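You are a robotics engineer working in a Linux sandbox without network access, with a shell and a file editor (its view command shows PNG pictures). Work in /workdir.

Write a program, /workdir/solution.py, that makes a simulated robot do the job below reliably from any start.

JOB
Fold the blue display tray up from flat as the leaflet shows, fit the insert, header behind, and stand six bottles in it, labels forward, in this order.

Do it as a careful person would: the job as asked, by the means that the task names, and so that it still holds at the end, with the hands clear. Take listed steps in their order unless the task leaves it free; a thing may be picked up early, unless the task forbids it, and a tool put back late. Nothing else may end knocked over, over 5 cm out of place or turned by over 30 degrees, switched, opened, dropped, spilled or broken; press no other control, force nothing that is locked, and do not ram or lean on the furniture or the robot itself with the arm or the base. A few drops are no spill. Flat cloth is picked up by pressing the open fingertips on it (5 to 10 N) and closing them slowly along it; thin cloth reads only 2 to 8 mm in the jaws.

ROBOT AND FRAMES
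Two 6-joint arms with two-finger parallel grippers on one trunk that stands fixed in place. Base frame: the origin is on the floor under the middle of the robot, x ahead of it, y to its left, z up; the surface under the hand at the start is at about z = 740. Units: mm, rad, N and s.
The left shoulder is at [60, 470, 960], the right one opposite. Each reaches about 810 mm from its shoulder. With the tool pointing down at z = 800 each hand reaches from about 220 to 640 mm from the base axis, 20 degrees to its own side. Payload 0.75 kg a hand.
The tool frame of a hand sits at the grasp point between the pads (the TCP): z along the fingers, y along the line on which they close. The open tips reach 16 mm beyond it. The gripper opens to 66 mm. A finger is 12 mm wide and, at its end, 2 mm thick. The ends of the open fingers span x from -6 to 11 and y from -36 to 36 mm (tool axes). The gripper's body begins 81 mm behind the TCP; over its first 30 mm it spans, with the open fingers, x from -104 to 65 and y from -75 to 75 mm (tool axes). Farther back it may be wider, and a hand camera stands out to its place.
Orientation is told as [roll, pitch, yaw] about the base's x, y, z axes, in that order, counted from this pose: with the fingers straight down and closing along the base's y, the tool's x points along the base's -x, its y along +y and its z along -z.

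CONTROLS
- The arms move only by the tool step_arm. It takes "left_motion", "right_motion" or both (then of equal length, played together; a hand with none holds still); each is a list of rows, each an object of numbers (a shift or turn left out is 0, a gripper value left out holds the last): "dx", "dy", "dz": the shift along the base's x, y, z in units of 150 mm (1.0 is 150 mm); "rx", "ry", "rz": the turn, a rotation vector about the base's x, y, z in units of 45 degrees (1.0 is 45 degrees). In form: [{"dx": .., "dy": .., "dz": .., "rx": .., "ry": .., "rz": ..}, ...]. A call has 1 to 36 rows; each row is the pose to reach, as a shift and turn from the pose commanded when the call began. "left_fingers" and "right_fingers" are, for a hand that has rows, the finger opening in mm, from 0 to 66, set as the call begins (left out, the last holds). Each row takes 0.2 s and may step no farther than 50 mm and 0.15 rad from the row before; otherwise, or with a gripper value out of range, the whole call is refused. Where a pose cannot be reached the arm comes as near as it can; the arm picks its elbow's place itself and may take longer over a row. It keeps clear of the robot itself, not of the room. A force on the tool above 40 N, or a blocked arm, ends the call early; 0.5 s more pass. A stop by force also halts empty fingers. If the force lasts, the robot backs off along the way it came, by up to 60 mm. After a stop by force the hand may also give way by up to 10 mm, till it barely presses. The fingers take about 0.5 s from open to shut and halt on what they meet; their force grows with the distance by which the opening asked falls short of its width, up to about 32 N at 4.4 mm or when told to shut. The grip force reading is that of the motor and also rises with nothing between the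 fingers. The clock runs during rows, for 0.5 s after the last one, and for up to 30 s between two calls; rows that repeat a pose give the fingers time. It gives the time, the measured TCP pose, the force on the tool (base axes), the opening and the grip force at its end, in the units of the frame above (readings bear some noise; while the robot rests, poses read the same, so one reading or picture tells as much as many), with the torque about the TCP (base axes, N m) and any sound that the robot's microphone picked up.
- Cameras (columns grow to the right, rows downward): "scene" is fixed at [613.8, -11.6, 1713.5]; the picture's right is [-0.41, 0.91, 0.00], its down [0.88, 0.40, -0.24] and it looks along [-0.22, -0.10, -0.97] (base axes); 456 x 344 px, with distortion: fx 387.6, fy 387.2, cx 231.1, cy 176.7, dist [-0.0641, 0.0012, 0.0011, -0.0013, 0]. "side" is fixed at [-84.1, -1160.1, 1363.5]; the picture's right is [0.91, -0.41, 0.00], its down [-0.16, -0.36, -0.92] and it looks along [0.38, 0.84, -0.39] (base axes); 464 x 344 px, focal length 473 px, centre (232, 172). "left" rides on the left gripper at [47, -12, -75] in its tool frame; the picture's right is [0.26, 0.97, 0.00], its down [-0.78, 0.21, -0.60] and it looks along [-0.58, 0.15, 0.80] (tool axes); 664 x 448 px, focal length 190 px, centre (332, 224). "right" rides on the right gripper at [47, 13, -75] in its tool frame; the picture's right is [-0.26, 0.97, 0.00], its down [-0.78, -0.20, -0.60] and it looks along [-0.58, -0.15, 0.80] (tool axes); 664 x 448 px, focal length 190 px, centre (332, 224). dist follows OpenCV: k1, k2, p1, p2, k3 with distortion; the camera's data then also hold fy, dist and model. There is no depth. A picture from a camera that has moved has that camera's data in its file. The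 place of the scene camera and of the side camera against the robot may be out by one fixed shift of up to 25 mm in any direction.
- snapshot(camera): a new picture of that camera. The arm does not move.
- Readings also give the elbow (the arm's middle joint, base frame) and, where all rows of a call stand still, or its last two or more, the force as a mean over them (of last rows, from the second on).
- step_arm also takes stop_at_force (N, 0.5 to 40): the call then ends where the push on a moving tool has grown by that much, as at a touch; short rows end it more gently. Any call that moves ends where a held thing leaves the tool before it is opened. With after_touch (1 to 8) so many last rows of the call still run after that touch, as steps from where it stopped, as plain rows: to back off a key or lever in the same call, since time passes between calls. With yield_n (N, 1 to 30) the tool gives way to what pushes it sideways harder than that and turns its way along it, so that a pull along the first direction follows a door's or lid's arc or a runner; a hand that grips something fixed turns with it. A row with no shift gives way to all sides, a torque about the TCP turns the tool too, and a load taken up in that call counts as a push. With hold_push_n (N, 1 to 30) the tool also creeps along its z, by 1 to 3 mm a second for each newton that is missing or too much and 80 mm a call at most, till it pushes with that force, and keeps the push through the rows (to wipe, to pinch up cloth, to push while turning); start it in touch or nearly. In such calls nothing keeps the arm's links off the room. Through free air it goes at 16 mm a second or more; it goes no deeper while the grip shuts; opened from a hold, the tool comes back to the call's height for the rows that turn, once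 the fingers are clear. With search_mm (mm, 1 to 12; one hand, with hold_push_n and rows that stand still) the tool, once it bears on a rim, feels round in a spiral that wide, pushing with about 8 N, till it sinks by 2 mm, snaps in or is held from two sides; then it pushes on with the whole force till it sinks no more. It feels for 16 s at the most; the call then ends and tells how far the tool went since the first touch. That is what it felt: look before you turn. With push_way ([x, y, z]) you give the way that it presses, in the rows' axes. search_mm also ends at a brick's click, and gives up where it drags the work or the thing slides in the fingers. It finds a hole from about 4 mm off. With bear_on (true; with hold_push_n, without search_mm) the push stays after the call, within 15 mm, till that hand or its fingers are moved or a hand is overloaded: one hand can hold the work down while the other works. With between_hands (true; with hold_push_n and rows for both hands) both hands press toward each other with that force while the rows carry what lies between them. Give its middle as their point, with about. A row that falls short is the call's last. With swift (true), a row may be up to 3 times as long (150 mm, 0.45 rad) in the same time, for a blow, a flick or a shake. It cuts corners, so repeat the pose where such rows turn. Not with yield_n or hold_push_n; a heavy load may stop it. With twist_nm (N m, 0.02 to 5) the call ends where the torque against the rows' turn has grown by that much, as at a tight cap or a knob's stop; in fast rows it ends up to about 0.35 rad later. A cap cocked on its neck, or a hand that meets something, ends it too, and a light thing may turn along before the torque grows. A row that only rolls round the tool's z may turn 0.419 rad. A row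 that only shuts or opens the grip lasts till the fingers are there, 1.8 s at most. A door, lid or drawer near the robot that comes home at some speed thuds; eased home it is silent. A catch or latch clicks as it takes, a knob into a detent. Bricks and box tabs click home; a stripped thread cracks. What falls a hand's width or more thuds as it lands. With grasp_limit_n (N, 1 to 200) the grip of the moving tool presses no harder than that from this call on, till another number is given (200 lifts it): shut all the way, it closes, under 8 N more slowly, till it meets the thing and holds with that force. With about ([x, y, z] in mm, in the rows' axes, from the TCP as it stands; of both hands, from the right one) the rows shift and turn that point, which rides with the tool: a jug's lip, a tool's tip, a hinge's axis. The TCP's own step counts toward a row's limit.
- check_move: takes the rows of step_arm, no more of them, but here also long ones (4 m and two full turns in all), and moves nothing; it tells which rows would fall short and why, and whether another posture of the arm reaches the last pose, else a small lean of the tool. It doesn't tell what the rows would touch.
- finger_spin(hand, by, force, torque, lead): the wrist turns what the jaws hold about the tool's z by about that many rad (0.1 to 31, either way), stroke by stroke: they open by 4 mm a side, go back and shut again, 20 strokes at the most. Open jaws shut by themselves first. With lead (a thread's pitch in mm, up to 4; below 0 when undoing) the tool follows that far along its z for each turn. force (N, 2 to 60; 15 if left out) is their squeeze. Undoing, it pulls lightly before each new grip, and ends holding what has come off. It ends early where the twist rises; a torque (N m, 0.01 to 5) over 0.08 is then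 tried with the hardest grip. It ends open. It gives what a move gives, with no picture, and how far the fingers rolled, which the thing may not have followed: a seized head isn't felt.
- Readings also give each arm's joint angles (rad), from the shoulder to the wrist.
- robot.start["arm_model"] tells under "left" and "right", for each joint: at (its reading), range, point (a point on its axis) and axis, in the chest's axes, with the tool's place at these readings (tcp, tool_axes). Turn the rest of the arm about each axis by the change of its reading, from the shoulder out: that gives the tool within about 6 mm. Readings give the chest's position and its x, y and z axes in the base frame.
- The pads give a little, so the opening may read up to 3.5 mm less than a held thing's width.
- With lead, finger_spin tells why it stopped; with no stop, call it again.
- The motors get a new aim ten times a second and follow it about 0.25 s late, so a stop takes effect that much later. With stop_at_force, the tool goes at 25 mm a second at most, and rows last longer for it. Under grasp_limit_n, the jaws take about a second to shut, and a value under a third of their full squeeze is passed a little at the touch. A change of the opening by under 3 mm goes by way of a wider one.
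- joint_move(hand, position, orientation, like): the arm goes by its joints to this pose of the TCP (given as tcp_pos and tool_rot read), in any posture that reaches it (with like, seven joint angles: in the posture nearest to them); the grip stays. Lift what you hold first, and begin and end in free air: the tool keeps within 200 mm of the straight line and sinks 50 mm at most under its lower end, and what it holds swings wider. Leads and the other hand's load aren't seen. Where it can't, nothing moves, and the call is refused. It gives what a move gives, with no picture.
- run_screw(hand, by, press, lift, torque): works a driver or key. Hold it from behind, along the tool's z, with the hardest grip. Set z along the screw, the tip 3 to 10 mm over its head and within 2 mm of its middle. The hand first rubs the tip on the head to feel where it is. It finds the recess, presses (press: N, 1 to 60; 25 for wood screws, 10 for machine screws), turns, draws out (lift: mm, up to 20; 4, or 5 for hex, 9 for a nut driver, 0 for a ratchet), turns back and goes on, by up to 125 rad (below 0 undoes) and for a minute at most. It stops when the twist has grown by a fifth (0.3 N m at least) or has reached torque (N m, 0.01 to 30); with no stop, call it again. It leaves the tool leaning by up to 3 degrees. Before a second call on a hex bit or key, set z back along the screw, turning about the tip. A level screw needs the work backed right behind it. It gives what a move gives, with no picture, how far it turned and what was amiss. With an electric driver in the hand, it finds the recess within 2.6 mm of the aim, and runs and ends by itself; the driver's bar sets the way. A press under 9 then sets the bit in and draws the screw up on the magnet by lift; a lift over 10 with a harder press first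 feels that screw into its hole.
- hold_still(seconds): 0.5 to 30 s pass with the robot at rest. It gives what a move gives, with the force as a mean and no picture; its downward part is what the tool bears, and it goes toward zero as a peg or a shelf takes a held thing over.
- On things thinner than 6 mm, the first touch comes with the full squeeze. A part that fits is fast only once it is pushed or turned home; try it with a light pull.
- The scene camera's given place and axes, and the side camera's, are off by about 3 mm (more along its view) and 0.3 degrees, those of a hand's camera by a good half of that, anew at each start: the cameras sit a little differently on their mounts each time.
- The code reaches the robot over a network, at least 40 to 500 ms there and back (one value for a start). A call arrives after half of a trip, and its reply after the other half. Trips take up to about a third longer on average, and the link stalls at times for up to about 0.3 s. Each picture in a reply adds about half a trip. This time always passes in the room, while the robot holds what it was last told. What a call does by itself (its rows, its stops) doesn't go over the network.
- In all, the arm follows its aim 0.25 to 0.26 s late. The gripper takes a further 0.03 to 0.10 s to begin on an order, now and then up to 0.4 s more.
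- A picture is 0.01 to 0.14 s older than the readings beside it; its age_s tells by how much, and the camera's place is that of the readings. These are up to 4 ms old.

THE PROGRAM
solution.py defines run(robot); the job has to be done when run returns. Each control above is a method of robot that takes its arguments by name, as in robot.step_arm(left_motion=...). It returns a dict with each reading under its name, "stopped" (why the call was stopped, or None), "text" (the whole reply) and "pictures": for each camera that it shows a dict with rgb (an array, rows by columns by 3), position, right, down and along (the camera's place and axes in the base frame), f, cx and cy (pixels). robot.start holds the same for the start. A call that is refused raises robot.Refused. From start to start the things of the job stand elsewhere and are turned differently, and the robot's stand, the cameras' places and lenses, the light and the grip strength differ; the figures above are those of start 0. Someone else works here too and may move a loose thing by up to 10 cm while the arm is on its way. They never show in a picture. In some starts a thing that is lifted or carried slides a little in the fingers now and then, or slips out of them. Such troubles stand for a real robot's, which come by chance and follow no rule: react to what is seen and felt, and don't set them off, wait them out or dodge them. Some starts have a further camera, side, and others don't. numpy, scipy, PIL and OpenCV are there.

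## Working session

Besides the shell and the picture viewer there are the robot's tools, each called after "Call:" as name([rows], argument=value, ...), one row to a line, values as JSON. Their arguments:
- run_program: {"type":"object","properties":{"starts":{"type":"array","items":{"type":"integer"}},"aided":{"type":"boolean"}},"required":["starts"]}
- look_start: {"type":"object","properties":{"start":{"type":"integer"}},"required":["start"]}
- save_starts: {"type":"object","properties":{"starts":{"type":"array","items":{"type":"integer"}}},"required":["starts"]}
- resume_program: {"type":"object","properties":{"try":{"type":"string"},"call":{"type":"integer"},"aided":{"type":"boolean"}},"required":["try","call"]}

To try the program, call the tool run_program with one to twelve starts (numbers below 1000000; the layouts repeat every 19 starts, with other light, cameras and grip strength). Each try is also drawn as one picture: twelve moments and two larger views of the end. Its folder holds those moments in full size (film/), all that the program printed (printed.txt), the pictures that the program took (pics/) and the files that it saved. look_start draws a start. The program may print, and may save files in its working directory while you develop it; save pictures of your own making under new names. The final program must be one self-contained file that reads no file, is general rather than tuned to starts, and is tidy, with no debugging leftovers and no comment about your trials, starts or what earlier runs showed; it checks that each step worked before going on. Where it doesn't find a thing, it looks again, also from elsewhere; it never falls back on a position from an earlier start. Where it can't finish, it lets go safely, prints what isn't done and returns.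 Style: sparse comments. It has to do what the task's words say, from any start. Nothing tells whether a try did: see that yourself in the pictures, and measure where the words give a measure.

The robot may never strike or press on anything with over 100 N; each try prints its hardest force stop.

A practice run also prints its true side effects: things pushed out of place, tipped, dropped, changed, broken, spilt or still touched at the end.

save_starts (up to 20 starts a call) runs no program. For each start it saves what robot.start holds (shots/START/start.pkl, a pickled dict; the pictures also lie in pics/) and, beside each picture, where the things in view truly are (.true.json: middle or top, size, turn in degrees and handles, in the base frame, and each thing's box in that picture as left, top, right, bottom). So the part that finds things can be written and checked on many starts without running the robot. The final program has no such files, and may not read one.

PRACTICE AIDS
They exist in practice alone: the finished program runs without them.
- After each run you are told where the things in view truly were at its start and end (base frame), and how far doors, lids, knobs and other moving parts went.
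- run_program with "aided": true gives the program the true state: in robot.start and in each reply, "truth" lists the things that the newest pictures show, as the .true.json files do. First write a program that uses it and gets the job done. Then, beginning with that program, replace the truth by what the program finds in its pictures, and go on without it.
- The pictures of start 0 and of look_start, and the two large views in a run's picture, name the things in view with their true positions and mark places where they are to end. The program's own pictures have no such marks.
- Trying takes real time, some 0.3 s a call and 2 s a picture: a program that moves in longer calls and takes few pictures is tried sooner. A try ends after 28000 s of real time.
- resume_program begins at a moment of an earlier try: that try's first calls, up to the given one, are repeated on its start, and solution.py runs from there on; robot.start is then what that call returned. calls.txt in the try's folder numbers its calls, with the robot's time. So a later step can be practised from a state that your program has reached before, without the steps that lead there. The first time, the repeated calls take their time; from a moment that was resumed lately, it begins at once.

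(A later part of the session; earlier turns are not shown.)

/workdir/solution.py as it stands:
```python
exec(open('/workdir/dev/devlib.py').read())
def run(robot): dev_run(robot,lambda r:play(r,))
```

Call:
run_program(starts=[133,134,135,137,138,140,141,144,146,147,148,149], aided=true)

```text
start 133: the program ran to its end; ended at 1079 s after 568 calls; force stops 0; side effects: none; picture: runs/056_start133/film.png
truly, at the start (base frame, mm): blue display tray middle [449.0, -164.0, 741.0], turned -97.0 degrees; white display insert middle [513.0, -486.0, 802.0], turned -10.0 degrees; syrup bottle middle [333.0, 90.0, 788.0], turned -47.0 degrees; syrup bottle middle [307.0, 179.0, 788.0], turned -117.0 degrees; syrup bottle middle [365.0, 22.0, 788.0], turned -98.0 degrees; syrup bottle middle [389.0, 241.0, 788.0], turned -47.0 degrees; syrup bottle middle [461.0, 117.0, 788.0], turned -118.0 degrees; syrup bottle middle [585.0, 130.0, 788.0], turned -80.0 degrees; blue display tray front wall middle [367.0, -154.0, 741.0], turned to -0.0 degrees (shut 90.0, open 0.0); blue display tray right front ear middle [355.0, -267.0, 741.0], turned to -0.0 degrees (shut 90.0, open 0.0); blue display tray left front ear middle [383.0, -41.0, 741.0], turned to -0.0 degrees (shut 90.0, open 0.0); blue display tray right outer wall middle [435.0, -278.0, 741.0], turned to 0.0 degrees (shut 90.0, open 0.0); blue display tray left outer wall middle [463.0, -51.0, 741.0], turned to 0.0 degrees (shut 90.0, open 0.0); blue display tray right wall top middle [431.0, -303.0, 741.0], turned to -0.0 degrees (shut 90.0, open 0.0); blue display tray left wall top middle [466.0, -25.0, 741.0], turned to -0.0 degrees (shut 90.0, open 0.0); blue display tray right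 inner wall middle [428.0, -329.0, 741.0], turned to -0.0 degrees (shut 90.0, open 0.0)
truly, at the end (base frame, mm): blue display tray middle [357.0, 40.0, 741.0], turned -89.0 degrees; white display insert middle [357.0, 40.0, 804.0], turned -90.0 degrees; syrup bottle middle [328.0, 39.0, 790.0], turned -91.0 degrees; syrup bottle middle [376.0, -13.0, 790.0], turned -89.0 degrees; syrup bottle middle [328.0, 96.0, 790.0], turned -89.0 degrees; syrup bottle middle [327.0, -13.0, 790.0], turned -89.0 degrees; syrup bottle middle [375.0, 41.0, 790.0], turned -90.0 degrees; syrup bottle middle [377.0, 95.0, 790.0], turned -89.0 degrees
truly, parts that move: blue display tray front wall turns from 90 (shut) to 0 (open) degrees: -0 at the start, -0 to 143.9 on the way, 89.1 at the end; blue display tray right front ear turns from 90 (shut) to 0 (open) degrees: -0 at the start, -6.5 to 144.9 on the way, 89.5 at the end; blue display tray left front ear turns from 90 (shut) to 0 (open) degrees: -0 at the start, -6.4 to 144.5 on the way, 89.5 at the end; blue display tray right outer wall turns from 90 (shut) to 0 (open) degrees: 0 at the start, 0 to 90.6 on the way, 89.4 at the end; blue display tray left outer wall turns from 90 (shut) to 0 (open) degrees: 0 at the start, -0.3 to 90.6 on the way, 89.4 at the end; blue display tray right wall top turns from 90 (shut) to 0 (open) degrees: -0 at the start, -0 to 104 on the way, 88.5 at the end; blue display tray left wall top turns from 90 (shut) to 0 (open) degrees: -0 at the start, -0 to 103.8 on the way, 88.2 at the end; blue display tray right inner wall turns from 90 (shut) to 0 (open) degrees: -0 at the start, -0 to 108.1 on the way, 92 at the end

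start 134: the program ran to its end; ended at 1099 s after 584 calls; force stops 0; side effects: none; picture: runs/056_start134/film.png
truly, at the start (base frame, mm): blue display tray middle [447.0, -122.0, 741.0], turned -140.0 degrees; white display insert middle [419.0, -531.0, 802.0], turned -169.0 degrees; syrup bottle middle [362.0, 156.0, 788.0], turned -33.0 degrees; syrup bottle middle [283.0, 243.0, 788.0], turned 30.0 degrees; syrup bottle middle [585.0, 173.0, 788.0], turned -69.0 degrees; syrup bottle middle [390.0, 253.0, 788.0], turned -1.0 degrees; syrup bottle middle [575.0, 79.0, 788.0], turned -123.0 degrees; syrup bottle middle [553.0, 294.0, 788.0], turned -173.0 degrees; blue display tray left front ear middle [481.0, 13.0, 741.0], turned to -0.0 degrees (shut 90.0, open 0.0); blue display tray right front ear middle [308.0, -134.0, 741.0], turned to -0.0 degrees (shut 90.0, open 0.0); blue display tray front wall middle [394.0, -59.0, 741.0], turned to -0.0 degrees (shut 90.0, open 0.0); blue display tray right outer wall middle [359.0, -196.0, 741.0], turned to 0.0 degrees (shut 90.0, open 0.0); blue display tray right wall top middle [340.0, -212.0, 741.0], turned to -0.0 degrees (shut 90.0, open 0.0); blue display tray right inner wall middle [320.0, -229.0, 741.0], turned to -0.0 degrees (shut 90.0, open 0.0); blue display tray left inner wall middle [573.0, -14.0, 741.0], turned to -0.0 degrees (shut 90.0, open 0.0); blue display tray left wall top middle [554.0, -31.0, 741.0], turned to -0.0 degrees (shut 90.0, open 0.0)
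truly, at the end (base frame, mm): blue display tray middle [340.0, 44.0, 741.0], turned -89.0 degrees; white display insert middle [341.0, 43.0, 804.0], turned -89.0 degrees; syrup bottle middle [360.0, 43.0, 790.0], turned -88.0 degrees; syrup bottle middle [361.0, -10.0, 790.0], turned -88.0 degrees; syrup bottle middle [311.0, 96.0, 790.0], turned -89.0 degrees; syrup bottle middle [313.0, -12.0, 790.0], turned -89.0 degrees; syrup bottle middle [313.0, 43.0, 790.0], turned -88.0 degrees; syrup bottle middle [360.0, 98.0, 790.0], turned -88.0 degrees
truly, parts that move: blue display tray left front ear turns from 90 (shut) to 0 (open) degrees: -0 at the start, -6.7 to 146.1 on the way, 89.5 at the end; blue display tray right front ear turns from 90 (shut) to 0 (open) degrees: -0 at the start, -6.7 to 145.9 on the way, 89.5 at the end; blue display tray front wall turns from 90 (shut) to 0 (open) degrees: -0 at the start, -0 to 144.1 on the way, 88.5 at the end; blue display tray right outer wall turns from 90 (shut) to 0 (open) degrees: 0 at the start, 0 to 90.6 on the way, 89.4 at the end; blue display tray right wall top turns from 90 (shut) to 0 (open) degrees: -0 at the start, -0 to 104.1 on the way, 88.1 at the end; blue display tray right inner wall turns from 90 (shut) to 0 (open) degrees: -0 at the start, -0 to 107.3 on the way, 92.4 at the end; blue display tray left inner wall turns from 90 (shut) to 0 (open) degrees: -0 at the start, -0 to 107.3 on the way, 91.5 at the end; blue display tray left wall top turns from 90 (shut) to 0 (open) degrees: -0 at the start, -0.2 to 104.1 on the way, 88.3 at the end

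start 135: the program ran to its end; ended at 1161 s after 598 calls; force stops 0; side effects: none; picture: runs/056_start135/film.png
truly, at the start (base frame, mm): blue display tray middle [374.0, -244.0, 741.0], turned -88.0 degrees; white display insert middle [387.0, -651.0, 802.0], turned 35.0 degrees; syrup bottle middle [293.0, -35.0, 788.0], turned -30.0 degrees; syrup bottle middle [276.0, 55.0, 788.0], turned -134.0 degrees; syrup bottle middle [383.0, 18.0, 788.0], turned -87.0 degrees; syrup bottle middle [382.0, 132.0, 788.0], turned -2.0 degrees; syrup bottle middle [479.0, 1.0, 788.0], turned -113.0 degrees; syrup bottle middle [587.0, 28.0, 788.0], turned -153.0 degrees; blue display tray left inner wall middle [368.0, -79.0, 741.0], turned to -0.0 degrees (shut 90.0, open 0.0); blue display tray left wall top middle [369.0, -104.0, 741.0], turned to -0.0 degrees (shut 90.0, open 0.0); blue display tray right back ear middle [459.0, -355.0, 741.0], turned to 0.0 degrees (shut 90.0, open 0.0); blue display tray left outer wall middle [370.0, -130.0, 741.0], turned to 0.0 degrees (shut 90.0, open 0.0); blue display tray back wall middle [456.0, -241.0, 741.0], turned to -0.0 degrees (shut 90.0, open 0.0); blue display tray right outer wall middle [378.0, -359.0, 741.0], turned to 0.0 degrees (shut 90.0, open 0.0); blue display tray left front ear middle [289.0, -133.0, 741.0], turned to -0.0 degrees (shut 90.0, open 0.0); blue display tray right wall top middle [379.0, -384.0, 741.0], turned to -0.0 degrees (shut 90.0, open 0.0)
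truly, at the end (base frame, mm): blue display tray middle [352.0, 39.0, 741.0], turned -89.0 degrees; white display insert middle [354.0, 40.0, 804.0], turned -90.0 degrees; syrup bottle middle [326.0, 95.0, 790.0], turned -86.0 degrees; syrup bottle middle [325.0, -14.0, 790.0], turned -88.0 degrees; syrup bottle middle [372.0, 41.0, 790.0], turned -88.0 degrees; syrup bottle middle [374.0, -14.0, 790.0], turned -89.0 degrees; syrup bottle middle [326.0, 40.0, 790.0], turned -90.0 degrees; syrup bottle middle [373.0, 93.0, 790.0], turned -91.0 degrees; grey closure tray middle [405.0, 840.0, 746.0], turned -90.0 degrees
truly, parts that move: blue display tray left inner wall turns from 90 (shut) to 0 (open) degrees: -0 at the start, -0 to 106.9 on the way, 90.9 at the end; blue display tray left wall top turns from 90 (shut) to 0 (open) degrees: -0 at the start, -0.1 to 104.2 on the way, 88.9 at the end; blue display tray right back ear turns from 90 (shut) to 0 (open) degrees: 0 at the start, -11.1 to 146 on the way, 89.5 at the end; blue display tray left outer wall turns from 90 (shut) to 0 (open) degrees: 0 at the start, 0 to 90.6 on the way, 89.4 at the end; blue display tray back wall turns from 90 (shut) to 0 (open) degrees: -0 at the start, -0 to 146.4 on the way, 86.7 at the end; blue display tray right outer wall turns from 90 (shut) to 0 (open) degrees: 0 at the start, 0 to 90.6 on the way, 89.4 at the end; blue display tray left front ear turns from 90 (shut) to 0 (open) degrees: -0 at the start, -6.4 to 144.6 on the way, 89.5 at the end; blue display tray right wall top turns from 90 (shut) to 0 (open) degrees: -0 at the start, -0 to 103.7 on the way, 88.3 at the end

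start 137: the program ran to its end; ended at 1251 s after 615 calls; force stops 0; side effects: none; picture: runs/056_start137/film.png
truly, at the start (base frame, mm): blue display tray middle [424.0, -107.0, 741.0], turned -84.0 degrees; white display insert middle [396.0, -412.0, 802.0], turned 28.0 degrees; syrup bottle middle [298.0, 174.0, 788.0], turned -61.0 degrees; syrup bottle middle [319.0, 246.0, 788.0], turned -152.0 degrees; syrup bottle middle [439.0, 161.0, 788.0], turned -57.0 degrees; syrup bottle middle [381.0, 287.0, 788.0], turned 0.0 degrees; syrup bottle middle [623.0, 112.0, 788.0], turned -94.0 degrees; syrup bottle middle [612.0, 194.0, 788.0], turned -169.0 degrees; blue display tray front wall middle [342.0, -116.0, 741.0], turned to -0.0 degrees (shut 90.0, open 0.0); blue display tray left inner wall middle [406.0, 58.0, 741.0], turned to -0.0 degrees (shut 90.0, open 0.0); blue display tray left front ear middle [332.0, -2.0, 741.0], turned to -0.0 degrees (shut 90.0, open 0.0); blue display tray left wall top middle [409.0, 33.0, 741.0], turned to -0.0 degrees (shut 90.0, open 0.0); blue display tray right front ear middle [357.0, -229.0, 741.0], turned to 0.0 degrees (shut 90.0, open 0.0); blue display tray left outer wall middle [412.0, 7.0, 741.0], turned to 0.0 degrees (shut 90.0, open 0.0); blue display tray right outer wall middle [437.0, -221.0, 741.0], turned to 0.0 degrees (shut 90.0, open 0.0); blue display tray back wall middle [506.0, -98.0, 741.0], turned to -0.0 degrees (shut 90.0, open 0.0)
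truly, at the end (base frame, mm): blue display tray middle [349.0, -18.0, 741.0], turned -94.0 degrees; white display insert middle [351.0, -18.0, 804.0], turned -94.0 degrees; syrup bottle middle [371.0, -19.0, 790.0], turned -94.0 degrees; syrup bottle middle [367.0, -74.0, 790.0], turned -91.0 degrees; syrup bottle middle [323.0, -16.0, 790.0], turned -93.0 degrees; syrup bottle middle [318.0, -70.0, 790.0], turned -91.0 degrees; syrup bottle middle [374.0, 35.0, 790.0], turned -93.0 degrees; syrup bottle middle [327.0, 37.0, 790.0], turned -95.0 degrees
truly, parts that move: blue display tray front wall turns from 90 (shut) to 0 (open) degrees: -0 at the start, -0 to 144 on the way, 88.7 at the end; blue display tray left inner wall turns from 90 (shut) to 0 (open) degrees: -0 at the start, -0.1 to 107.3 on the way, 90.3 at the end; blue display tray left front ear turns from 90 (shut) to 0 (open) degrees: -0 at the start, -6.4 to 145.4 on the way, 89.5 at the end; blue display tray left wall top turns from 90 (shut) to 0 (open) degrees: -0 at the start, -0.1 to 104.2 on the way, 89.4 at the end; blue display tray right front ear turns from 90 (shut) to 0 (open) degrees: 0 at the start, -6.6 to 146.3 on the way, 89.5 at the end; blue display tray left outer wall turns from 90 (shut) to 0 (open) degrees: 0 at the start, -0.2 to 90.6 on the way, 89.4 at the end; blue display tray right outer wall turns from 90 (shut) to 0 (open) degrees: 0 at the start, 0 to 90.6 on the way, 89.4 at the end; blue display tray back wall turns from 90 (shut) to 0 (open) degrees: -0 at the start, -0 to 145.6 on the way, 86.2 at the end

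start 138: the program ran to its end; ended at 1098 s after 609 calls; force stops 0; side effects: none; picture: runs/056_start138/film.png
truly, at the start (base frame, mm): blue display tray middle [429.0, -68.0, 741.0], turned 117.0 degrees; white display insert middle [364.0, -347.0, 802.0], turned 59.0 degrees; syrup bottle middle [329.0, 148.0, 788.0], turned -84.0 degrees; syrup bottle middle [331.0, 258.0, 788.0], turned -9.0 degrees; syrup bottle middle [412.0, 170.0, 788.0], turned -115.0 degrees; syrup bottle middle [426.0, 268.0, 788.0], turned -26.0 degrees; syrup bottle middle [526.0, 172.0, 788.0], turned -162.0 degrees; syrup bottle middle [616.0, 200.0, 788.0], turned -29.0 degrees; blue display tray back wall middle [355.0, -104.0, 741.0], turned to -0.0 degrees (shut 90.0, open 0.0); blue display tray right back ear middle [306.0, -2.0, 741.0], turned to -0.0 degrees (shut 90.0, open 0.0); blue display tray left back ear middle [408.0, -206.0, 741.0], turned to 0.0 degrees (shut 90.0, open 0.0); blue display tray right outer wall middle [378.0, 35.0, 741.0], turned to 0.0 degrees (shut 90.0, open 0.0); blue display tray left outer wall middle [480.0, -170.0, 741.0], turned to 0.0 degrees (shut 90.0, open 0.0); blue display tray right wall top middle [366.0, 58.0, 741.0], turned to -0.0 degrees (shut 90.0, open 0.0); blue display tray left wall top middle [492.0, -193.0, 741.0], turned to -0.0 degrees (shut 90.0, open 0.0); blue display tray front wall middle [502.0, -31.0, 741.0], turned to -0.0 degrees (shut 90.0, open 0.0)
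truly, at the end (base frame, mm): blue display tray middle [359.0, 37.0, 741.0], turned 90.0 degrees; white display insert middle [359.0, 38.0, 804.0], turned -91.0 degrees; syrup bottle middle [380.0, 91.0, 790.0], turned -90.0 degrees; syrup bottle middle [330.0, -17.0, 790.0], turned -89.0 degrees; syrup bottle middle [376.0, -16.0, 790.0], turned -91.0 degrees; syrup bottle middle [379.0, 37.0, 790.0], turned -88.0 degrees; syrup bottle middle [331.0, 38.0, 790.0], turned -89.0 degrees; syrup bottle middle [331.0, 92.0, 790.0], turned -88.0 degrees
truly, parts that move: blue display tray back wall turns from 90 (shut) to 0 (open) degrees: -0 at the start, -0 to 144.7 on the way, 88.8 at the end; blue display tray right back ear turns from 90 (shut) to 0 (open) degrees: -0 at the start, -7.5 to 145.8 on the way, 89.5 at the end; blue display tray left back ear turns from 90 (shut) to 0 (open) degrees: 0 at the start, -7.5 to 146.1 on the way, 89.5 at the end; blue display tray right outer wall turns from 90 (shut) to 0 (open) degrees: 0 at the start, -0.2 to 90.6 on the way, 89.4 at the end; blue display tray left outer wall turns from 90 (shut) to 0 (open) degrees: 0 at the start, 0 to 90.6 on the way, 89.4 at the end; blue display tray right wall top turns from 90 (shut) to 0 (open) degrees: -0 at the start, -0.2 to 103.9 on the way, 89.1 at the end; blue display tray left wall top turns from 90 (shut) to 0 (open) degrees: -0 at the start, -0.2 to 104.4 on the way, 88.5 at the end; blue display tray front wall turns from 90 (shut) to 0 (open) degrees: -0 at the start, -0 to 145.9 on the way, 86.2 at the end

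start 140: the program ran to its end; ended at 1037 s after 569 calls; force stops 0; side effects: none; picture: runs/056_start140/film.png
truly, at the start (base frame, mm): blue display tray middle [372.0, -79.0, 741.0], turned -107.0 degrees; white display insert middle [363.0, -361.0, 802.0], turned -154.0 degrees; syrup bottle middle [322.0, 219.0, 788.0], turned -23.0 degrees; syrup bottle middle [309.0, 347.0, 788.0], turned -106.0 degrees; syrup bottle middle [276.0, 135.0, 788.0], turned -48.0 degrees; syrup bottle middle [407.0, 328.0, 788.0], turned -1.0 degrees; syrup bottle middle [490.0, 148.0, 788.0], turned 137.0 degrees; syrup bottle middle [444.0, 239.0, 788.0], turned 156.0 degrees; blue display tray front wall middle [293.0, -55.0, 741.0], turned to -0.0 degrees (shut 90.0, open 0.0); blue display tray left front ear middle [327.0, 53.0, 741.0], turned to -0.0 degrees (shut 90.0, open 0.0); blue display tray right front ear middle [262.0, -165.0, 741.0], turned to -0.0 degrees (shut 90.0, open 0.0); blue display tray left outer wall middle [405.0, 31.0, 741.0], turned to 0.0 degrees (shut 90.0, open 0.0); blue display tray right outer wall middle [339.0, -188.0, 741.0], turned to 0.0 degrees (shut 90.0, open 0.0); blue display tray left wall top middle [412.0, 55.0, 741.0], turned to -0.0 degrees (shut 90.0, open 0.0); blue display tray right wall top middle [331.0, -213.0, 741.0], turned to -0.0 degrees (shut 90.0, open 0.0); blue display tray back wall middle [450.0, -103.0, 741.0], turned to -0.0 degrees (shut 90.0, open 0.0)
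truly, at the end (base frame, mm): blue display tray middle [349.0, 42.0, 741.0], turned -90.0 degrees; white display insert middle [351.0, 42.0, 804.0], turned -90.0 degrees; syrup bottle middle [322.0, 43.0, 790.0], turned -87.0 degrees; syrup bottle middle [323.0, -11.0, 790.0], turned -89.0 degrees; syrup bottle middle [369.0, 96.0, 790.0], turned -88.0 degrees; syrup bottle middle [369.0, -11.0, 790.0], turned -90.0 degrees; syrup bottle middle [322.0, 95.0, 790.0], turned -87.0 degrees; syrup bottle middle [370.0, 42.0, 790.0], turned -88.0 degrees
truly, parts that move: blue display tray front wall turns from 90 (shut) to 0 (open) degrees: -0 at the start, -0 to 144.6 on the way, 88.3 at the end; blue display tray left front ear turns from 90 (shut) to 0 (open) degrees: -0 at the start, -7.4 to 145.6 on the way, 89.5 at the end; blue display tray right front ear turns from 90 (shut) to 0 (open) degrees: -0 at the start, -7.4 to 145.3 on the way, 89.5 at the end; blue display tray left outer wall turns from 90 (shut) to 0 (open) degrees: 0 at the start, -0.3 to 90.6 on the way, 89.4 at the end; blue display tray right outer wall turns from 90 (shut) to 0 (open) degrees: 0 at the start, 0 to 90.6 on the way, 89.4 at the end; blue display tray left wall top turns from 90 (shut) to 0 (open) degrees: -0 at the start, -0.2 to 103.9 on the way, 89 at the end; blue display tray right wall top turns from 90 (shut) to 0 (open) degrees: -0 at the start, -0 to 104.2 on the way, 89.5 at the end; blue display tray back wall turns from 90 (shut) to 0 (open) degrees: -0 at the start, -0 to 146.1 on the way, 86.2 at the end

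start 141: the program ran to its end; ended at 1217 s after 594 calls; force stops 0; side effects: none; picture: runs/056_start141/film.png
truly, at the start (base frame, mm): blue display tray middle [431.0, -119.0, 741.0], turned -96.0 degrees; white display insert middle [450.0, -433.0, 802.0], turned -112.0 degrees; syrup bottle middle [298.0, 90.0, 788.0], turned -77.0 degrees; syrup bottle middle [361.0, 284.0, 788.0], turned -139.0 degrees; syrup bottle middle [366.0, 184.0, 788.0], turned -61.0 degrees; syrup bottle middle [434.0, 257.0, 788.0], turned -177.0 degrees; syrup bottle middle [602.0, 107.0, 788.0], turned -98.0 degrees; syrup bottle middle [527.0, 156.0, 788.0], turned -150.0 degrees; blue display tray front wall middle [349.0, -111.0, 741.0], turned to -0.0 degrees (shut 90.0, open 0.0); blue display tray right front ear middle [339.0, -225.0, 741.0], turned to 0.0 degrees (shut 90.0, open 0.0); blue display tray left front ear middle [362.0, 2.0, 741.0], turned to -0.0 degrees (shut 90.0, open 0.0); blue display tray right outer wall middle [419.0, -233.0, 741.0], turned to 0.0 degrees (shut 90.0, open 0.0); blue display tray left outer wall middle [442.0, -6.0, 741.0], turned to 0.0 degrees (shut 90.0, open 0.0); blue display tray right wall top middle [416.0, -259.0, 741.0], turned to -0.0 degrees (shut 90.0, open 0.0); blue display tray left inner wall middle [447.0, 45.0, 741.0], turned to -0.0 degrees (shut 90.0, open 0.0); blue display tray left wall top middle [445.0, 20.0, 741.0], turned to -0.0 degrees (shut 90.0, open 0.0)
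truly, at the end (base frame, mm): blue display tray middle [351.0, 45.0, 741.0], turned -89.0 degrees; white display insert middle [353.0, 44.0, 804.0], turned -89.0 degrees; syrup bottle middle [324.0, 44.0, 790.0], turned -89.0 degrees; syrup bottle middle [373.0, -9.0, 790.0], turned -88.0 degrees; syrup bottle middle [326.0, -10.0, 790.0], turned -87.0 degrees; syrup bottle middle [373.0, 45.0, 790.0], turned -88.0 degrees; syrup bottle middle [322.0, 97.0, 790.0], turned -87.0 degrees; syrup bottle middle [370.0, 99.0, 790.0], turned -88.0 degrees
truly, parts that move: blue display tray front wall turns from 90 (shut) to 0 (open) degrees: -0 at the start, -0 to 144.3 on the way, 88.6 at the end; blue display tray right front ear turns from 90 (shut) to 0 (open) degrees: 0 at the start, -6.9 to 145.8 on the way, 89.5 at the end; blue display tray left front ear turns from 90 (shut) to 0 (open) degrees: -0 at the start, -6.8 to 144.9 on the way, 89.5 at the end; blue display tray right outer wall turns from 90 (shut) to 0 (open) degrees: 0 at the start, 0 to 90.6 on the way, 89.4 at the end; blue display tray left outer wall turns from 90 (shut) to 0 (open) degrees: 0 at the start, 0 to 90.6 on the way, 89.4 at the end; blue display tray right wall top turns from 90 (shut) to 0 (open) degrees: -0 at the start, -0 to 104.3 on the way, 90.1 at the end; blue display tray left inner wall turns from 90 (shut) to 0 (open) degrees: -0 at the start, -0 to 107.1 on the way, 91.7 at the end; blue display tray left wall top turns from 90 (shut) to 0 (open) degrees: -0 at the start, -0.1 to 103.7 on the way, 88 at the end

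start 144: the program ran to its end; ended at 1292 s after 548 calls; force stops 0; side effects: none; picture: runs/056_start144/film.png
truly, at the start (base frame, mm): blue display tray middle [449.0, -71.0, 741.0], turned 74.0 degrees; white display insert middle [485.0, -386.0, 802.0], turned -136.0 degrees; syrup bottle middle [332.0, 179.0, 788.0], turned 122.0 degrees; syrup bottle middle [330.0, 117.0, 788.0], turned -176.0 degrees; syrup bottle middle [396.0, 172.0, 788.0], turned -13.0 degrees; syrup bottle middle [465.0, 308.0, 788.0], turned -105.0 degrees; syrup bottle middle [565.0, 154.0, 788.0], turned 177.0 degrees; syrup bottle middle [544.0, 257.0, 788.0], turned 164.0 degrees; blue display tray back wall middle [370.0, -48.0, 741.0], turned to -0.0 degrees (shut 90.0, open 0.0); blue display tray left back ear middle [340.0, -158.0, 741.0], turned to 0.0 degrees (shut 90.0, open 0.0); blue display tray left outer wall middle [417.0, -181.0, 741.0], turned to 0.0 degrees (shut 90.0, open 0.0); blue display tray left wall top middle [410.0, -206.0, 741.0], turned to -0.0 degrees (shut 90.0, open 0.0); blue display tray right back ear middle [403.0, 61.0, 741.0], turned to -0.0 degrees (shut 90.0, open 0.0); blue display tray right inner wall middle [495.0, 88.0, 741.0], turned to -0.0 degrees (shut 90.0, open 0.0); blue display tray left inner wall middle [403.0, -230.0, 741.0], turned to -0.0 degrees (shut 90.0, open 0.0); blue display tray right wall top middle [488.0, 64.0, 741.0], turned to -0.0 degrees (shut 90.0, open 0.0)
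truly, at the end (base frame, mm): blue display tray middle [348.0, 47.0, 741.0], turned 91.0 degrees; white display insert middle [350.0, 47.0, 804.0], turned -89.0 degrees; syrup bottle middle [322.0, -7.0, 790.0], turned -86.0 degrees; syrup bottle middle [322.0, 46.0, 790.0], turned -86.0 degrees; syrup bottle middle [370.0, -7.0, 790.0], turned -88.0 degrees; syrup bottle middle [369.0, 48.0, 790.0], turned -89.0 degrees; syrup bottle middle [320.0, 100.0, 790.0], turned -87.0 degrees; syrup bottle middle [368.0, 100.0, 790.0], turned -87.0 degrees
truly, parts that move: blue display tray back wall turns from 90 (shut) to 0 (open) degrees: -0 at the start, -0 to 144.6 on the way, 88 at the end; blue display tray left back ear turns from 90 (shut) to 0 (open) degrees: 0 at the start, -7.5 to 146 on the way, 89.5 at the end; blue display tray left outer wall turns from 90 (shut) to 0 (open) degrees: 0 at the start, 0 to 90.6 on the way, 89.4 at the end; blue display tray left wall top turns from 90 (shut) to 0 (open) degrees: -0 at the start, -0 to 104 on the way, 90 at the end; blue display tray right back ear turns from 90 (shut) to 0 (open) degrees: -0 at the start, -7.5 to 144.5 on the way, 89.5 at the end; blue display tray right inner wall turns from 90 (shut) to 0 (open) degrees: -0 at the start, -0 to 107.3 on the way, 90.5 at the end; blue display tray left inner wall turns from 90 (shut) to 0 (open) degrees: -0 at the start, -0 to 109.5 on the way, 90.4 at the end; blue display tray right wall top turns from 90 (shut) to 0 (open) degrees: -0 at the start, -0.1 to 104 on the way, 89.2 at the end

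start 146: the program ran to its end; ended at 1314 s after 623 calls; force stops 0; side effects: none; picture: runs/056_start146/film.png
truly, at the start (base frame, mm): blue display tray middle [417.0, -132.0, 741.0], turned 124.0 degrees; white display insert middle [397.0, -450.0, 802.0], turned 60.0 degrees; syrup bottle middle [381.0, 111.0, 788.0], turned -40.0 degrees; syrup bottle middle [379.0, 272.0, 788.0], turned -171.0 degrees; syrup bottle middle [519.0, 83.0, 788.0], turned -57.0 degrees; syrup bottle middle [310.0, 175.0, 788.0], turned 131.0 degrees; syrup bottle middle [523.0, 191.0, 788.0], turned -95.0 degrees; syrup bottle middle [404.0, 191.0, 788.0], turned -156.0 degrees; blue display tray back wall middle [349.0, -178.0, 741.0], turned to -0.0 degrees (shut 90.0, open 0.0); blue display tray right back ear middle [287.0, -82.0, 741.0], turned to -0.0 degrees (shut 90.0, open 0.0); blue display tray right outer wall middle [354.0, -37.0, 741.0], turned to 0.0 degrees (shut 90.0, open 0.0); blue display tray right wall top middle [339.0, -15.0, 741.0], turned to -0.0 degrees (shut 90.0, open 0.0); blue display tray right inner wall middle [325.0, 6.0, 741.0], turned to -0.0 degrees (shut 90.0, open 0.0); blue display tray left back ear middle [414.0, -271.0, 741.0], turned to 0.0 degrees (shut 90.0, open 0.0); blue display tray front wall middle [486.0, -86.0, 741.0], turned to -0.0 degrees (shut 90.0, open 0.0); blue display tray right front ear middle [421.0, 7.0, 741.0], turned to -0.0 degrees (shut 90.0, open 0.0)
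truly, at the end (base frame, mm): blue display tray middle [350.0, 37.0, 741.0], turned 90.0 degrees; white display insert middle [351.0, 38.0, 804.0], turned -90.0 degrees; syrup bottle middle [369.0, 92.0, 790.0], turned -88.0 degrees; syrup bottle middle [370.0, -15.0, 790.0], turned -91.0 degrees; syrup bottle middle [322.0, 91.0, 790.0], turned -90.0 degrees; syrup bottle middle [322.0, -16.0, 790.0], turned -90.0 degrees; syrup bottle middle [322.0, 38.0, 790.0], turned -91.0 degrees; syrup bottle middle [370.0, 38.0, 790.0], turned -88.0 degrees
truly, parts that move: blue display tray back wall turns from 90 (shut) to 0 (open) degrees: -0 at the start, -0 to 144.2 on the way, 88.2 at the end; blue display tray right back ear turns from 90 (shut) to 0 (open) degrees: -0 at the start, -6.7 to 144.7 on the way, 89.5 at the end; blue display tray right outer wall turns from 90 (shut) to 0 (open) degrees: 0 at the start, -0.3 to 90.6 on the way, 89.4 at the end; blue display tray right wall top turns from 90 (shut) to 0 (open) degrees: -0 at the start, -0 to 104.5 on the way, 88.3 at the end; blue display tray right inner wall turns from 90 (shut) to 0 (open) degrees: -0 at the start, -0 to 106.8 on the way, 91.5 at the end; blue display tray left back ear turns from 90 (shut) to 0 (open) degrees: 0 at the start, -6.7 to 145.7 on the way, 89.5 at the end; blue display tray front wall turns from 90 (shut) to 0 (open) degrees: -0 at the start, -0 to 145.4 on the way, 86.2 at the end; blue display tray right front ear turns from 90 (shut) to 0 (open) degrees: -0 at the start, -9 to 146.4 on the way, 89.5 at the end

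start 147: the program ran to its end; ended at 1120 s after 547 calls; force stops 0; side effects: none; picture: runs/056_start147/film.png
truly, at the start (base frame, mm): blue display tray middle [439.0, -57.0, 741.0], turned -115.0 degrees; white display insert middle [540.0, -396.0, 802.0], turned 130.0 degrees; syrup bottle middle [290.0, 155.0, 788.0], turned -66.0 degrees; syrup bottle middle [350.0, 264.0, 788.0], turned 179.0 degrees; syrup bottle middle [352.0, 103.0, 788.0], turned -77.0 degrees; syrup bottle middle [412.0, 233.0, 788.0], turned 1.0 degrees; syrup bottle middle [597.0, 102.0, 788.0], turned -80.0 degrees; syrup bottle middle [634.0, 231.0, 788.0], turned 172.0 degrees; blue display tray right front ear middle [318.0, -126.0, 741.0], turned to 0.0 degrees (shut 90.0, open 0.0); blue display tray right outer wall middle [391.0, -160.0, 741.0], turned to 0.0 degrees (shut 90.0, open 0.0); blue display tray right wall top middle [380.0, -184.0, 741.0], turned to -0.0 degrees (shut 90.0, open 0.0); blue display tray right inner wall middle [369.0, -207.0, 741.0], turned to -0.0 degrees (shut 90.0, open 0.0); blue display tray front wall middle [364.0, -22.0, 741.0], turned to -0.0 degrees (shut 90.0, open 0.0); blue display tray right back ear middle [464.0, -194.0, 741.0], turned to 0.0 degrees (shut 90.0, open 0.0); blue display tray back wall middle [513.0, -91.0, 741.0], turned to -0.0 degrees (shut 90.0, open 0.0); blue display tray left front ear middle [414.0, 81.0, 741.0], turned to -0.0 degrees (shut 90.0, open 0.0)
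truly, at the end (base frame, mm): blue display tray middle [351.0, 42.0, 741.0], turned -90.0 degrees; white display insert middle [352.0, 43.0, 804.0], turned -89.0 degrees; syrup bottle middle [372.0, -11.0, 790.0], turned -90.0 degrees; syrup bottle middle [324.0, -12.0, 790.0], turned -90.0 degrees; syrup bottle middle [323.0, 41.0, 790.0], turned -91.0 degrees; syrup bottle middle [370.0, 44.0, 790.0], turned -89.0 degrees; syrup bottle middle [371.0, 97.0, 790.0], turned -88.0 degrees; syrup bottle middle [322.0, 95.0, 790.0], turned -90.0 degrees
truly, parts that move: blue display tray right front ear turns from 90 (shut) to 0 (open) degrees: 0 at the start, -6.8 to 146.3 on the way, 89.5 at the end; blue display tray right outer wall turns from 90 (shut) to 0 (open) degrees: 0 at the start, 0 to 90.6 on the way, 89.4 at the end; blue display tray right wall top turns from 90 (shut) to 0 (open) degrees: -0 at the start, -0 to 104 on the way, 88.6 at the end; blue display tray right inner wall turns from 90 (shut) to 0 (open) degrees: -0 at the start, -0 to 107.3 on the way, 91.7 at the end; blue display tray front wall turns from 90 (shut) to 0 (open) degrees: -0 at the start, -0 to 144.2 on the way, 88.4 at the end; blue display tray right back ear turns from 90 (shut) to 0 (open) degrees: 0 at the start, -9.4 to 145.7 on the way, 89.5 at the end; blue display tray back wall turns from 90 (shut) to 0 (open) degrees: -0 at the start, -0 to 145.6 on the way, 86.4 at the end; blue display tray left front ear turns from 90 (shut) to 0 (open) degrees: -0 at the start, -6.8 to 145.6 on the way, 89.5 at the end

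start 148: the program ran to its end; ended at 1339 s after 638 calls; force stops 0; side effects: none; picture: runs/056_start148/film.png
truly, at the start (base frame, mm): blue display tray middle [452.0, -167.0, 741.0], turned -81.0 degrees; white display insert middle [442.0, -568.0, 802.0], turned -62.0 degrees; syrup bottle middle [297.0, -21.0, 788.0], turned -52.0 degrees; syrup bottle middle [320.0, 59.0, 788.0], turned -122.0 degrees; syrup bottle middle [443.0, 51.0, 788.0], turned -88.0 degrees; syrup bottle middle [456.0, 192.0, 788.0], turned 18.0 degrees; syrup bottle middle [408.0, 118.0, 788.0], turned -137.0 degrees; syrup bottle middle [620.0, 109.0, 788.0], turned -168.0 degrees; blue display tray left inner wall middle [424.0, -4.0, 741.0], turned to -0.0 degrees (shut 90.0, open 0.0); blue display tray left wall top middle [429.0, -29.0, 741.0], turned to -0.0 degrees (shut 90.0, open 0.0); blue display tray left front ear middle [354.0, -68.0, 741.0], turned to -0.0 degrees (shut 90.0, open 0.0); blue display tray left outer wall middle [433.0, -54.0, 741.0], turned to 0.0 degrees (shut 90.0, open 0.0); blue display tray front wall middle [371.0, -180.0, 741.0], turned to -0.0 degrees (shut 90.0, open 0.0); blue display tray left back ear middle [512.0, -42.0, 741.0], turned to 0.0 degrees (shut 90.0, open 0.0); blue display tray right front ear middle [391.0, -293.0, 741.0], turned to 0.0 degrees (shut 90.0, open 0.0); blue display tray right outer wall middle [470.0, -280.0, 741.0], turned to 0.0 degrees (shut 90.0, open 0.0)
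truly, at the end (base frame, mm): blue display tray middle [347.0, 40.0, 741.0], turned -90.0 degrees; white display insert middle [349.0, 40.0, 804.0], turned -90.0 degrees; syrup bottle middle [369.0, 93.0, 790.0], turned -89.0 degrees; syrup bottle middle [367.0, -14.0, 790.0], turned -88.0 degrees; syrup bottle middle [320.0, 39.0, 790.0], turned -91.0 degrees; syrup bottle middle [369.0, 40.0, 790.0], turned -90.0 degrees; syrup bottle middle [319.0, -14.0, 790.0], turned -91.0 degrees; syrup bottle middle [320.0, 93.0, 790.0], turned -91.0 degrees
truly, parts that move: blue display tray left inner wall turns from 90 (shut) to 0 (open) degrees: -0 at the start, -0.1 to 110 on the way, 91.3 at the end; blue display tray left wall top turns from 90 (shut) to 0 (open) degrees: -0 at the start, -0.1 to 104.1 on the way, 88.5 at the end; blue display tray left front ear turns from 90 (shut) to 0 (open) degrees: -0 at the start, -7 to 144.2 on the way, 89.5 at the end; blue display tray left outer wall turns from 90 (shut) to 0 (open) degrees: 0 at the start, -0.2 to 90.6 on the way, 89.4 at the end; blue display tray front wall turns from 90 (shut) to 0 (open) degrees: -0 at the start, -0 to 144.3 on the way, 88 at the end; blue display tray left back ear turns from 90 (shut) to 0 (open) degrees: 0 at the start, -10.1 to 147.1 on the way, 89.5 at the end; blue display tray right front ear turns from 90 (shut) to 0 (open) degrees: 0 at the start, -7 to 144.3 on the way, 89.5 at the end; blue display tray right outer wall turns from 90 (shut) to 0 (open) degrees: 0 at the start, 0 to 90.6 on the way, 89.4 at the end

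start 149: the program ran to its end; ended at 1233 s after 646 calls; force stops 0; side effects: none; picture: runs/056_start149/film.png
truly, at the start (base frame, mm): blue display tray middle [386.0, -89.0, 741.0], turned -63.0 degrees; white display insert middle [519.0, -393.0, 802.0], turned 1.0 degrees; syrup bottle middle [334.0, 193.0, 788.0], turned -135.0 degrees; syrup bottle middle [281.0, 299.0, 788.0], turned 177.0 degrees; syrup bottle middle [402.0, 213.0, 788.0], turned -86.0 degrees; syrup bottle middle [401.0, 314.0, 788.0], turned 137.0 degrees; syrup bottle middle [514.0, 203.0, 788.0], turned -143.0 degrees; syrup bottle middle [507.0, 274.0, 788.0], turned -151.0 degrees; blue display tray left front ear middle [263.0, -24.0, 741.0], turned to -0.0 degrees (shut 90.0, open 0.0); blue display tray left outer wall middle [334.0, 13.0, 741.0], turned to 0.0 degrees (shut 90.0, open 0.0); blue display tray left wall top middle [323.0, 36.0, 741.0], turned to -0.0 degrees (shut 90.0, open 0.0); blue display tray front wall middle [312.0, -126.0, 741.0], turned to -0.0 degrees (shut 90.0, open 0.0); blue display tray left inner wall middle [311.0, 59.0, 741.0], turned to -0.0 degrees (shut 90.0, open 0.0); blue display tray left back ear middle [407.0, 48.0, 741.0], turned to 0.0 degrees (shut 90.0, open 0.0); blue display tray back wall middle [459.0, -53.0, 741.0], turned to -0.0 degrees (shut 90.0, open 0.0); blue display tray right front ear middle [365.0, -227.0, 741.0], turned to 0.0 degrees (shut 90.0, open 0.0)
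truly, at the end (base frame, mm): blue display tray middle [348.0, 39.0, 741.0], turned -89.0 degrees; white display insert middle [350.0, 40.0, 804.0], turned -89.0 degrees; syrup bottle middle [321.0, 40.0, 790.0], turned -87.0 degrees; syrup bottle middle [322.0, -14.0, 790.0], turned -87.0 degrees; syrup bottle middle [368.0, 93.0, 790.0], turned -87.0 degrees; syrup bottle middle [371.0, -14.0, 790.0], turned -88.0 degrees; syrup bottle middle [321.0, 92.0, 790.0], turned -89.0 degrees; syrup bottle middle [370.0, 40.0, 790.0], turned -87.0 degrees
truly, parts that move: blue display tray left front ear turns from 90 (shut) to 0 (open) degrees: -0 at the start, -6.8 to 144.1 on the way, 89.5 at the end; blue display tray left outer wall turns from 90 (shut) to 0 (open) degrees: 0 at the start, 0 to 90.6 on the way, 89.4 at the end; blue display tray left wall top turns from 90 (shut) to 0 (open) degrees: -0 at the start, -0.1 to 104 on the way, 89.8 at the end; blue display tray front wall turns from 90 (shut) to 0 (open) degrees: -0 at the start, -0 to 144.2 on the way, 88.2 at the end; blue display tray left inner wall turns from 90 (shut) to 0 (open) degrees: -0 at the start, -0.1 to 106.9 on the way, 90 at the end; blue display tray left back ear turns from 90 (shut) to 0 (open) degrees: 0 at the start, -8.7 to 146.1 on the way, 89.5 at the end; blue display tray back wall turns from 90 (shut) to 0 (open) degrees: -0 at the start, -0 to 145.3 on the way, 86.2 at the end; blue display tray right front ear turns from 90 (shut) to 0 (open) degrees: 0 at the start, -6.8 to 146.6 on the way, 89.5 at the end
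```

```bash
cd /workdir; N=9 W=170 ./brief; ./build; cp solution.py dev/solution_056.py; cp -r src dev/src_056; grep -c "bring HIGH" runs/056*/out.txt | cut -d: -f2 | xargs; grep -h "in tray" runs/056*/out.txt | awk '{printf "%.1f ",$4}'; grep -h "entered" runs/056*/out.txt | grep -v insert | tr -d '[]' | awk '{printf "%.0f ",$3}'
```

```text
== runs/056_start133 ## step 17 call 568 cpu 29
== runs/056_start134 ## step 17 call 584 cpu 36
== runs/056_start135 ## step 17 call 598 cpu 31
== runs/056_start137 ## step 17 call 615 cpu 40
bottle 3: a bottle does not go into its hole
   FAIL at 478 [('add_bottle', 2028), ('stand_in', 1751)]
bottle 4: a bottle does not go into its hole
   FAIL at 533 [('add_bottle', 2028), ('stand_in', 1751)]
== runs/056_start138 ## step 17 call 609 cpu 34
== runs/056_start140 ## step 17 call 569 cpu 34
bottle 2: a bottle does not go into its hole
   FAIL at 436 [('add_bottle', 2028), ('stand_in', 1751)]
== runs/056_start141 ## step 17 call 594 cpu 38
== runs/056_start144 ## step 17 call 548 cpu 32
== runs/056_start146 ## step 17 call 623 cpu 36
== runs/056_start147 ## step 17 call 547 cpu 31
== runs/056_start148 ## step 17 call 638 cpu 40
the insert: the insert is not where it was
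   FAIL at 444 [('fit_insert', 2016), ('fit', 1878), ('pick', 1827)]
bottle 3: a bottle does not go into its hole
   FAIL at 538 [('add_bottle', 2028), ('stand_in', 1751)]
== runs/056_start149 ## step 17 call 646 cpu 40
   !! 262 stopped in row 11 (right hand): the held thing left the tool; the commanded pose []
the front wall: stopped in row 11 (right hand): the held thing left the tool; the commanded pose is now the measured one
   FAIL at 262 [('<lambda>', 2067), ('raise_wall', 1260), ('pinch_up', 1188), ('move', 923)]
bottle 1: a bottle does not go into its hole
   FAIL at 484 [('add_bottle', 2028), ('stand_in', 1751)]
   !! 560 stopped in row 7 (left hand): the held thing left the tool; the commanded pose i []
bottle 3: stopped in row 7 (left hand): the held thing left the tool; the commanded pose is now the measured one
   FAIL at 560 [('add_bottle', 2028), ('stand_in', 1735), ('carry', 1600), ('move', 923)]
2046 lines
0 0 0 0 0 1 0 1 0 0 0 1
0.0 5.8 0.0 5.4 0.0 6.0 0.0 4.9 0.0 5.8 0.0 5.4 0.0 5.0 0.0 6.0 0.0 5.9 0.0 5.9 0.0 0.0 5.5 0.0 5.8 -1 0 -1 0 -0 -1 3 -2 -0 0 -0 1 1 0 0 0 2 -0 -1 -0 7 0 10 1 1 1 1 0 -1 -1 -1 1 2 10 0 -1 -1 1 2 2 0 0 2 -0 -1 -1 -0 0 1 0 -1 0 0 1 0 -1 -0 1 1 1 1 -1 0 0 1 11 1 -1 -0 0 11 -2 1 -0 2 0 2 
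```

View /workdir/runs/056_start137/film.png

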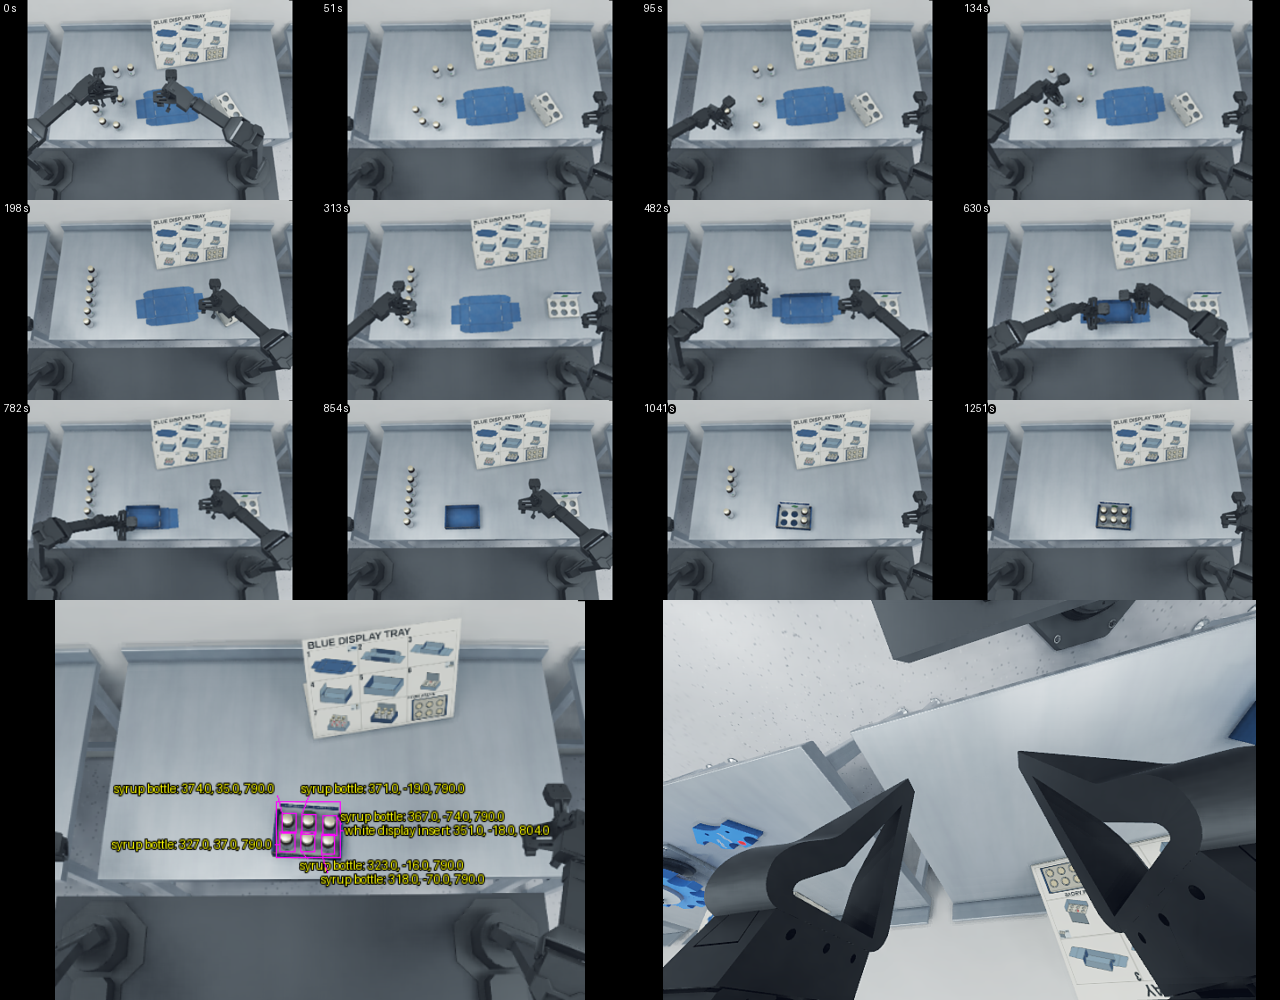

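```bash
cd /workdir && ./build && wc -l solution.py && diff solution.py dev/solution_056.py && echo same && cat build && ls
```

```text
2046 lines
2046 solution.py
same
#!/usr/bin/env python3
import glob,re,subprocess
s=''.join(open(f).read() for f in sorted(glob.glob('/workdir/src/*.py')))
s=''.join(l for l in s.splitlines(True) if not re.match(r'\s*log\(',l))
assert not re.search(r'\b(tell|brief|log)\(',s)
compile(s,'solution.py','exec')
open('/workdir/solution.py','w').write(s)
print(len(s.splitlines()),'lines')
brief
build
dev
dry
geo.py
o
pics
runs
sheet
shots
sol
solution.py
src
start0
summ.py
```

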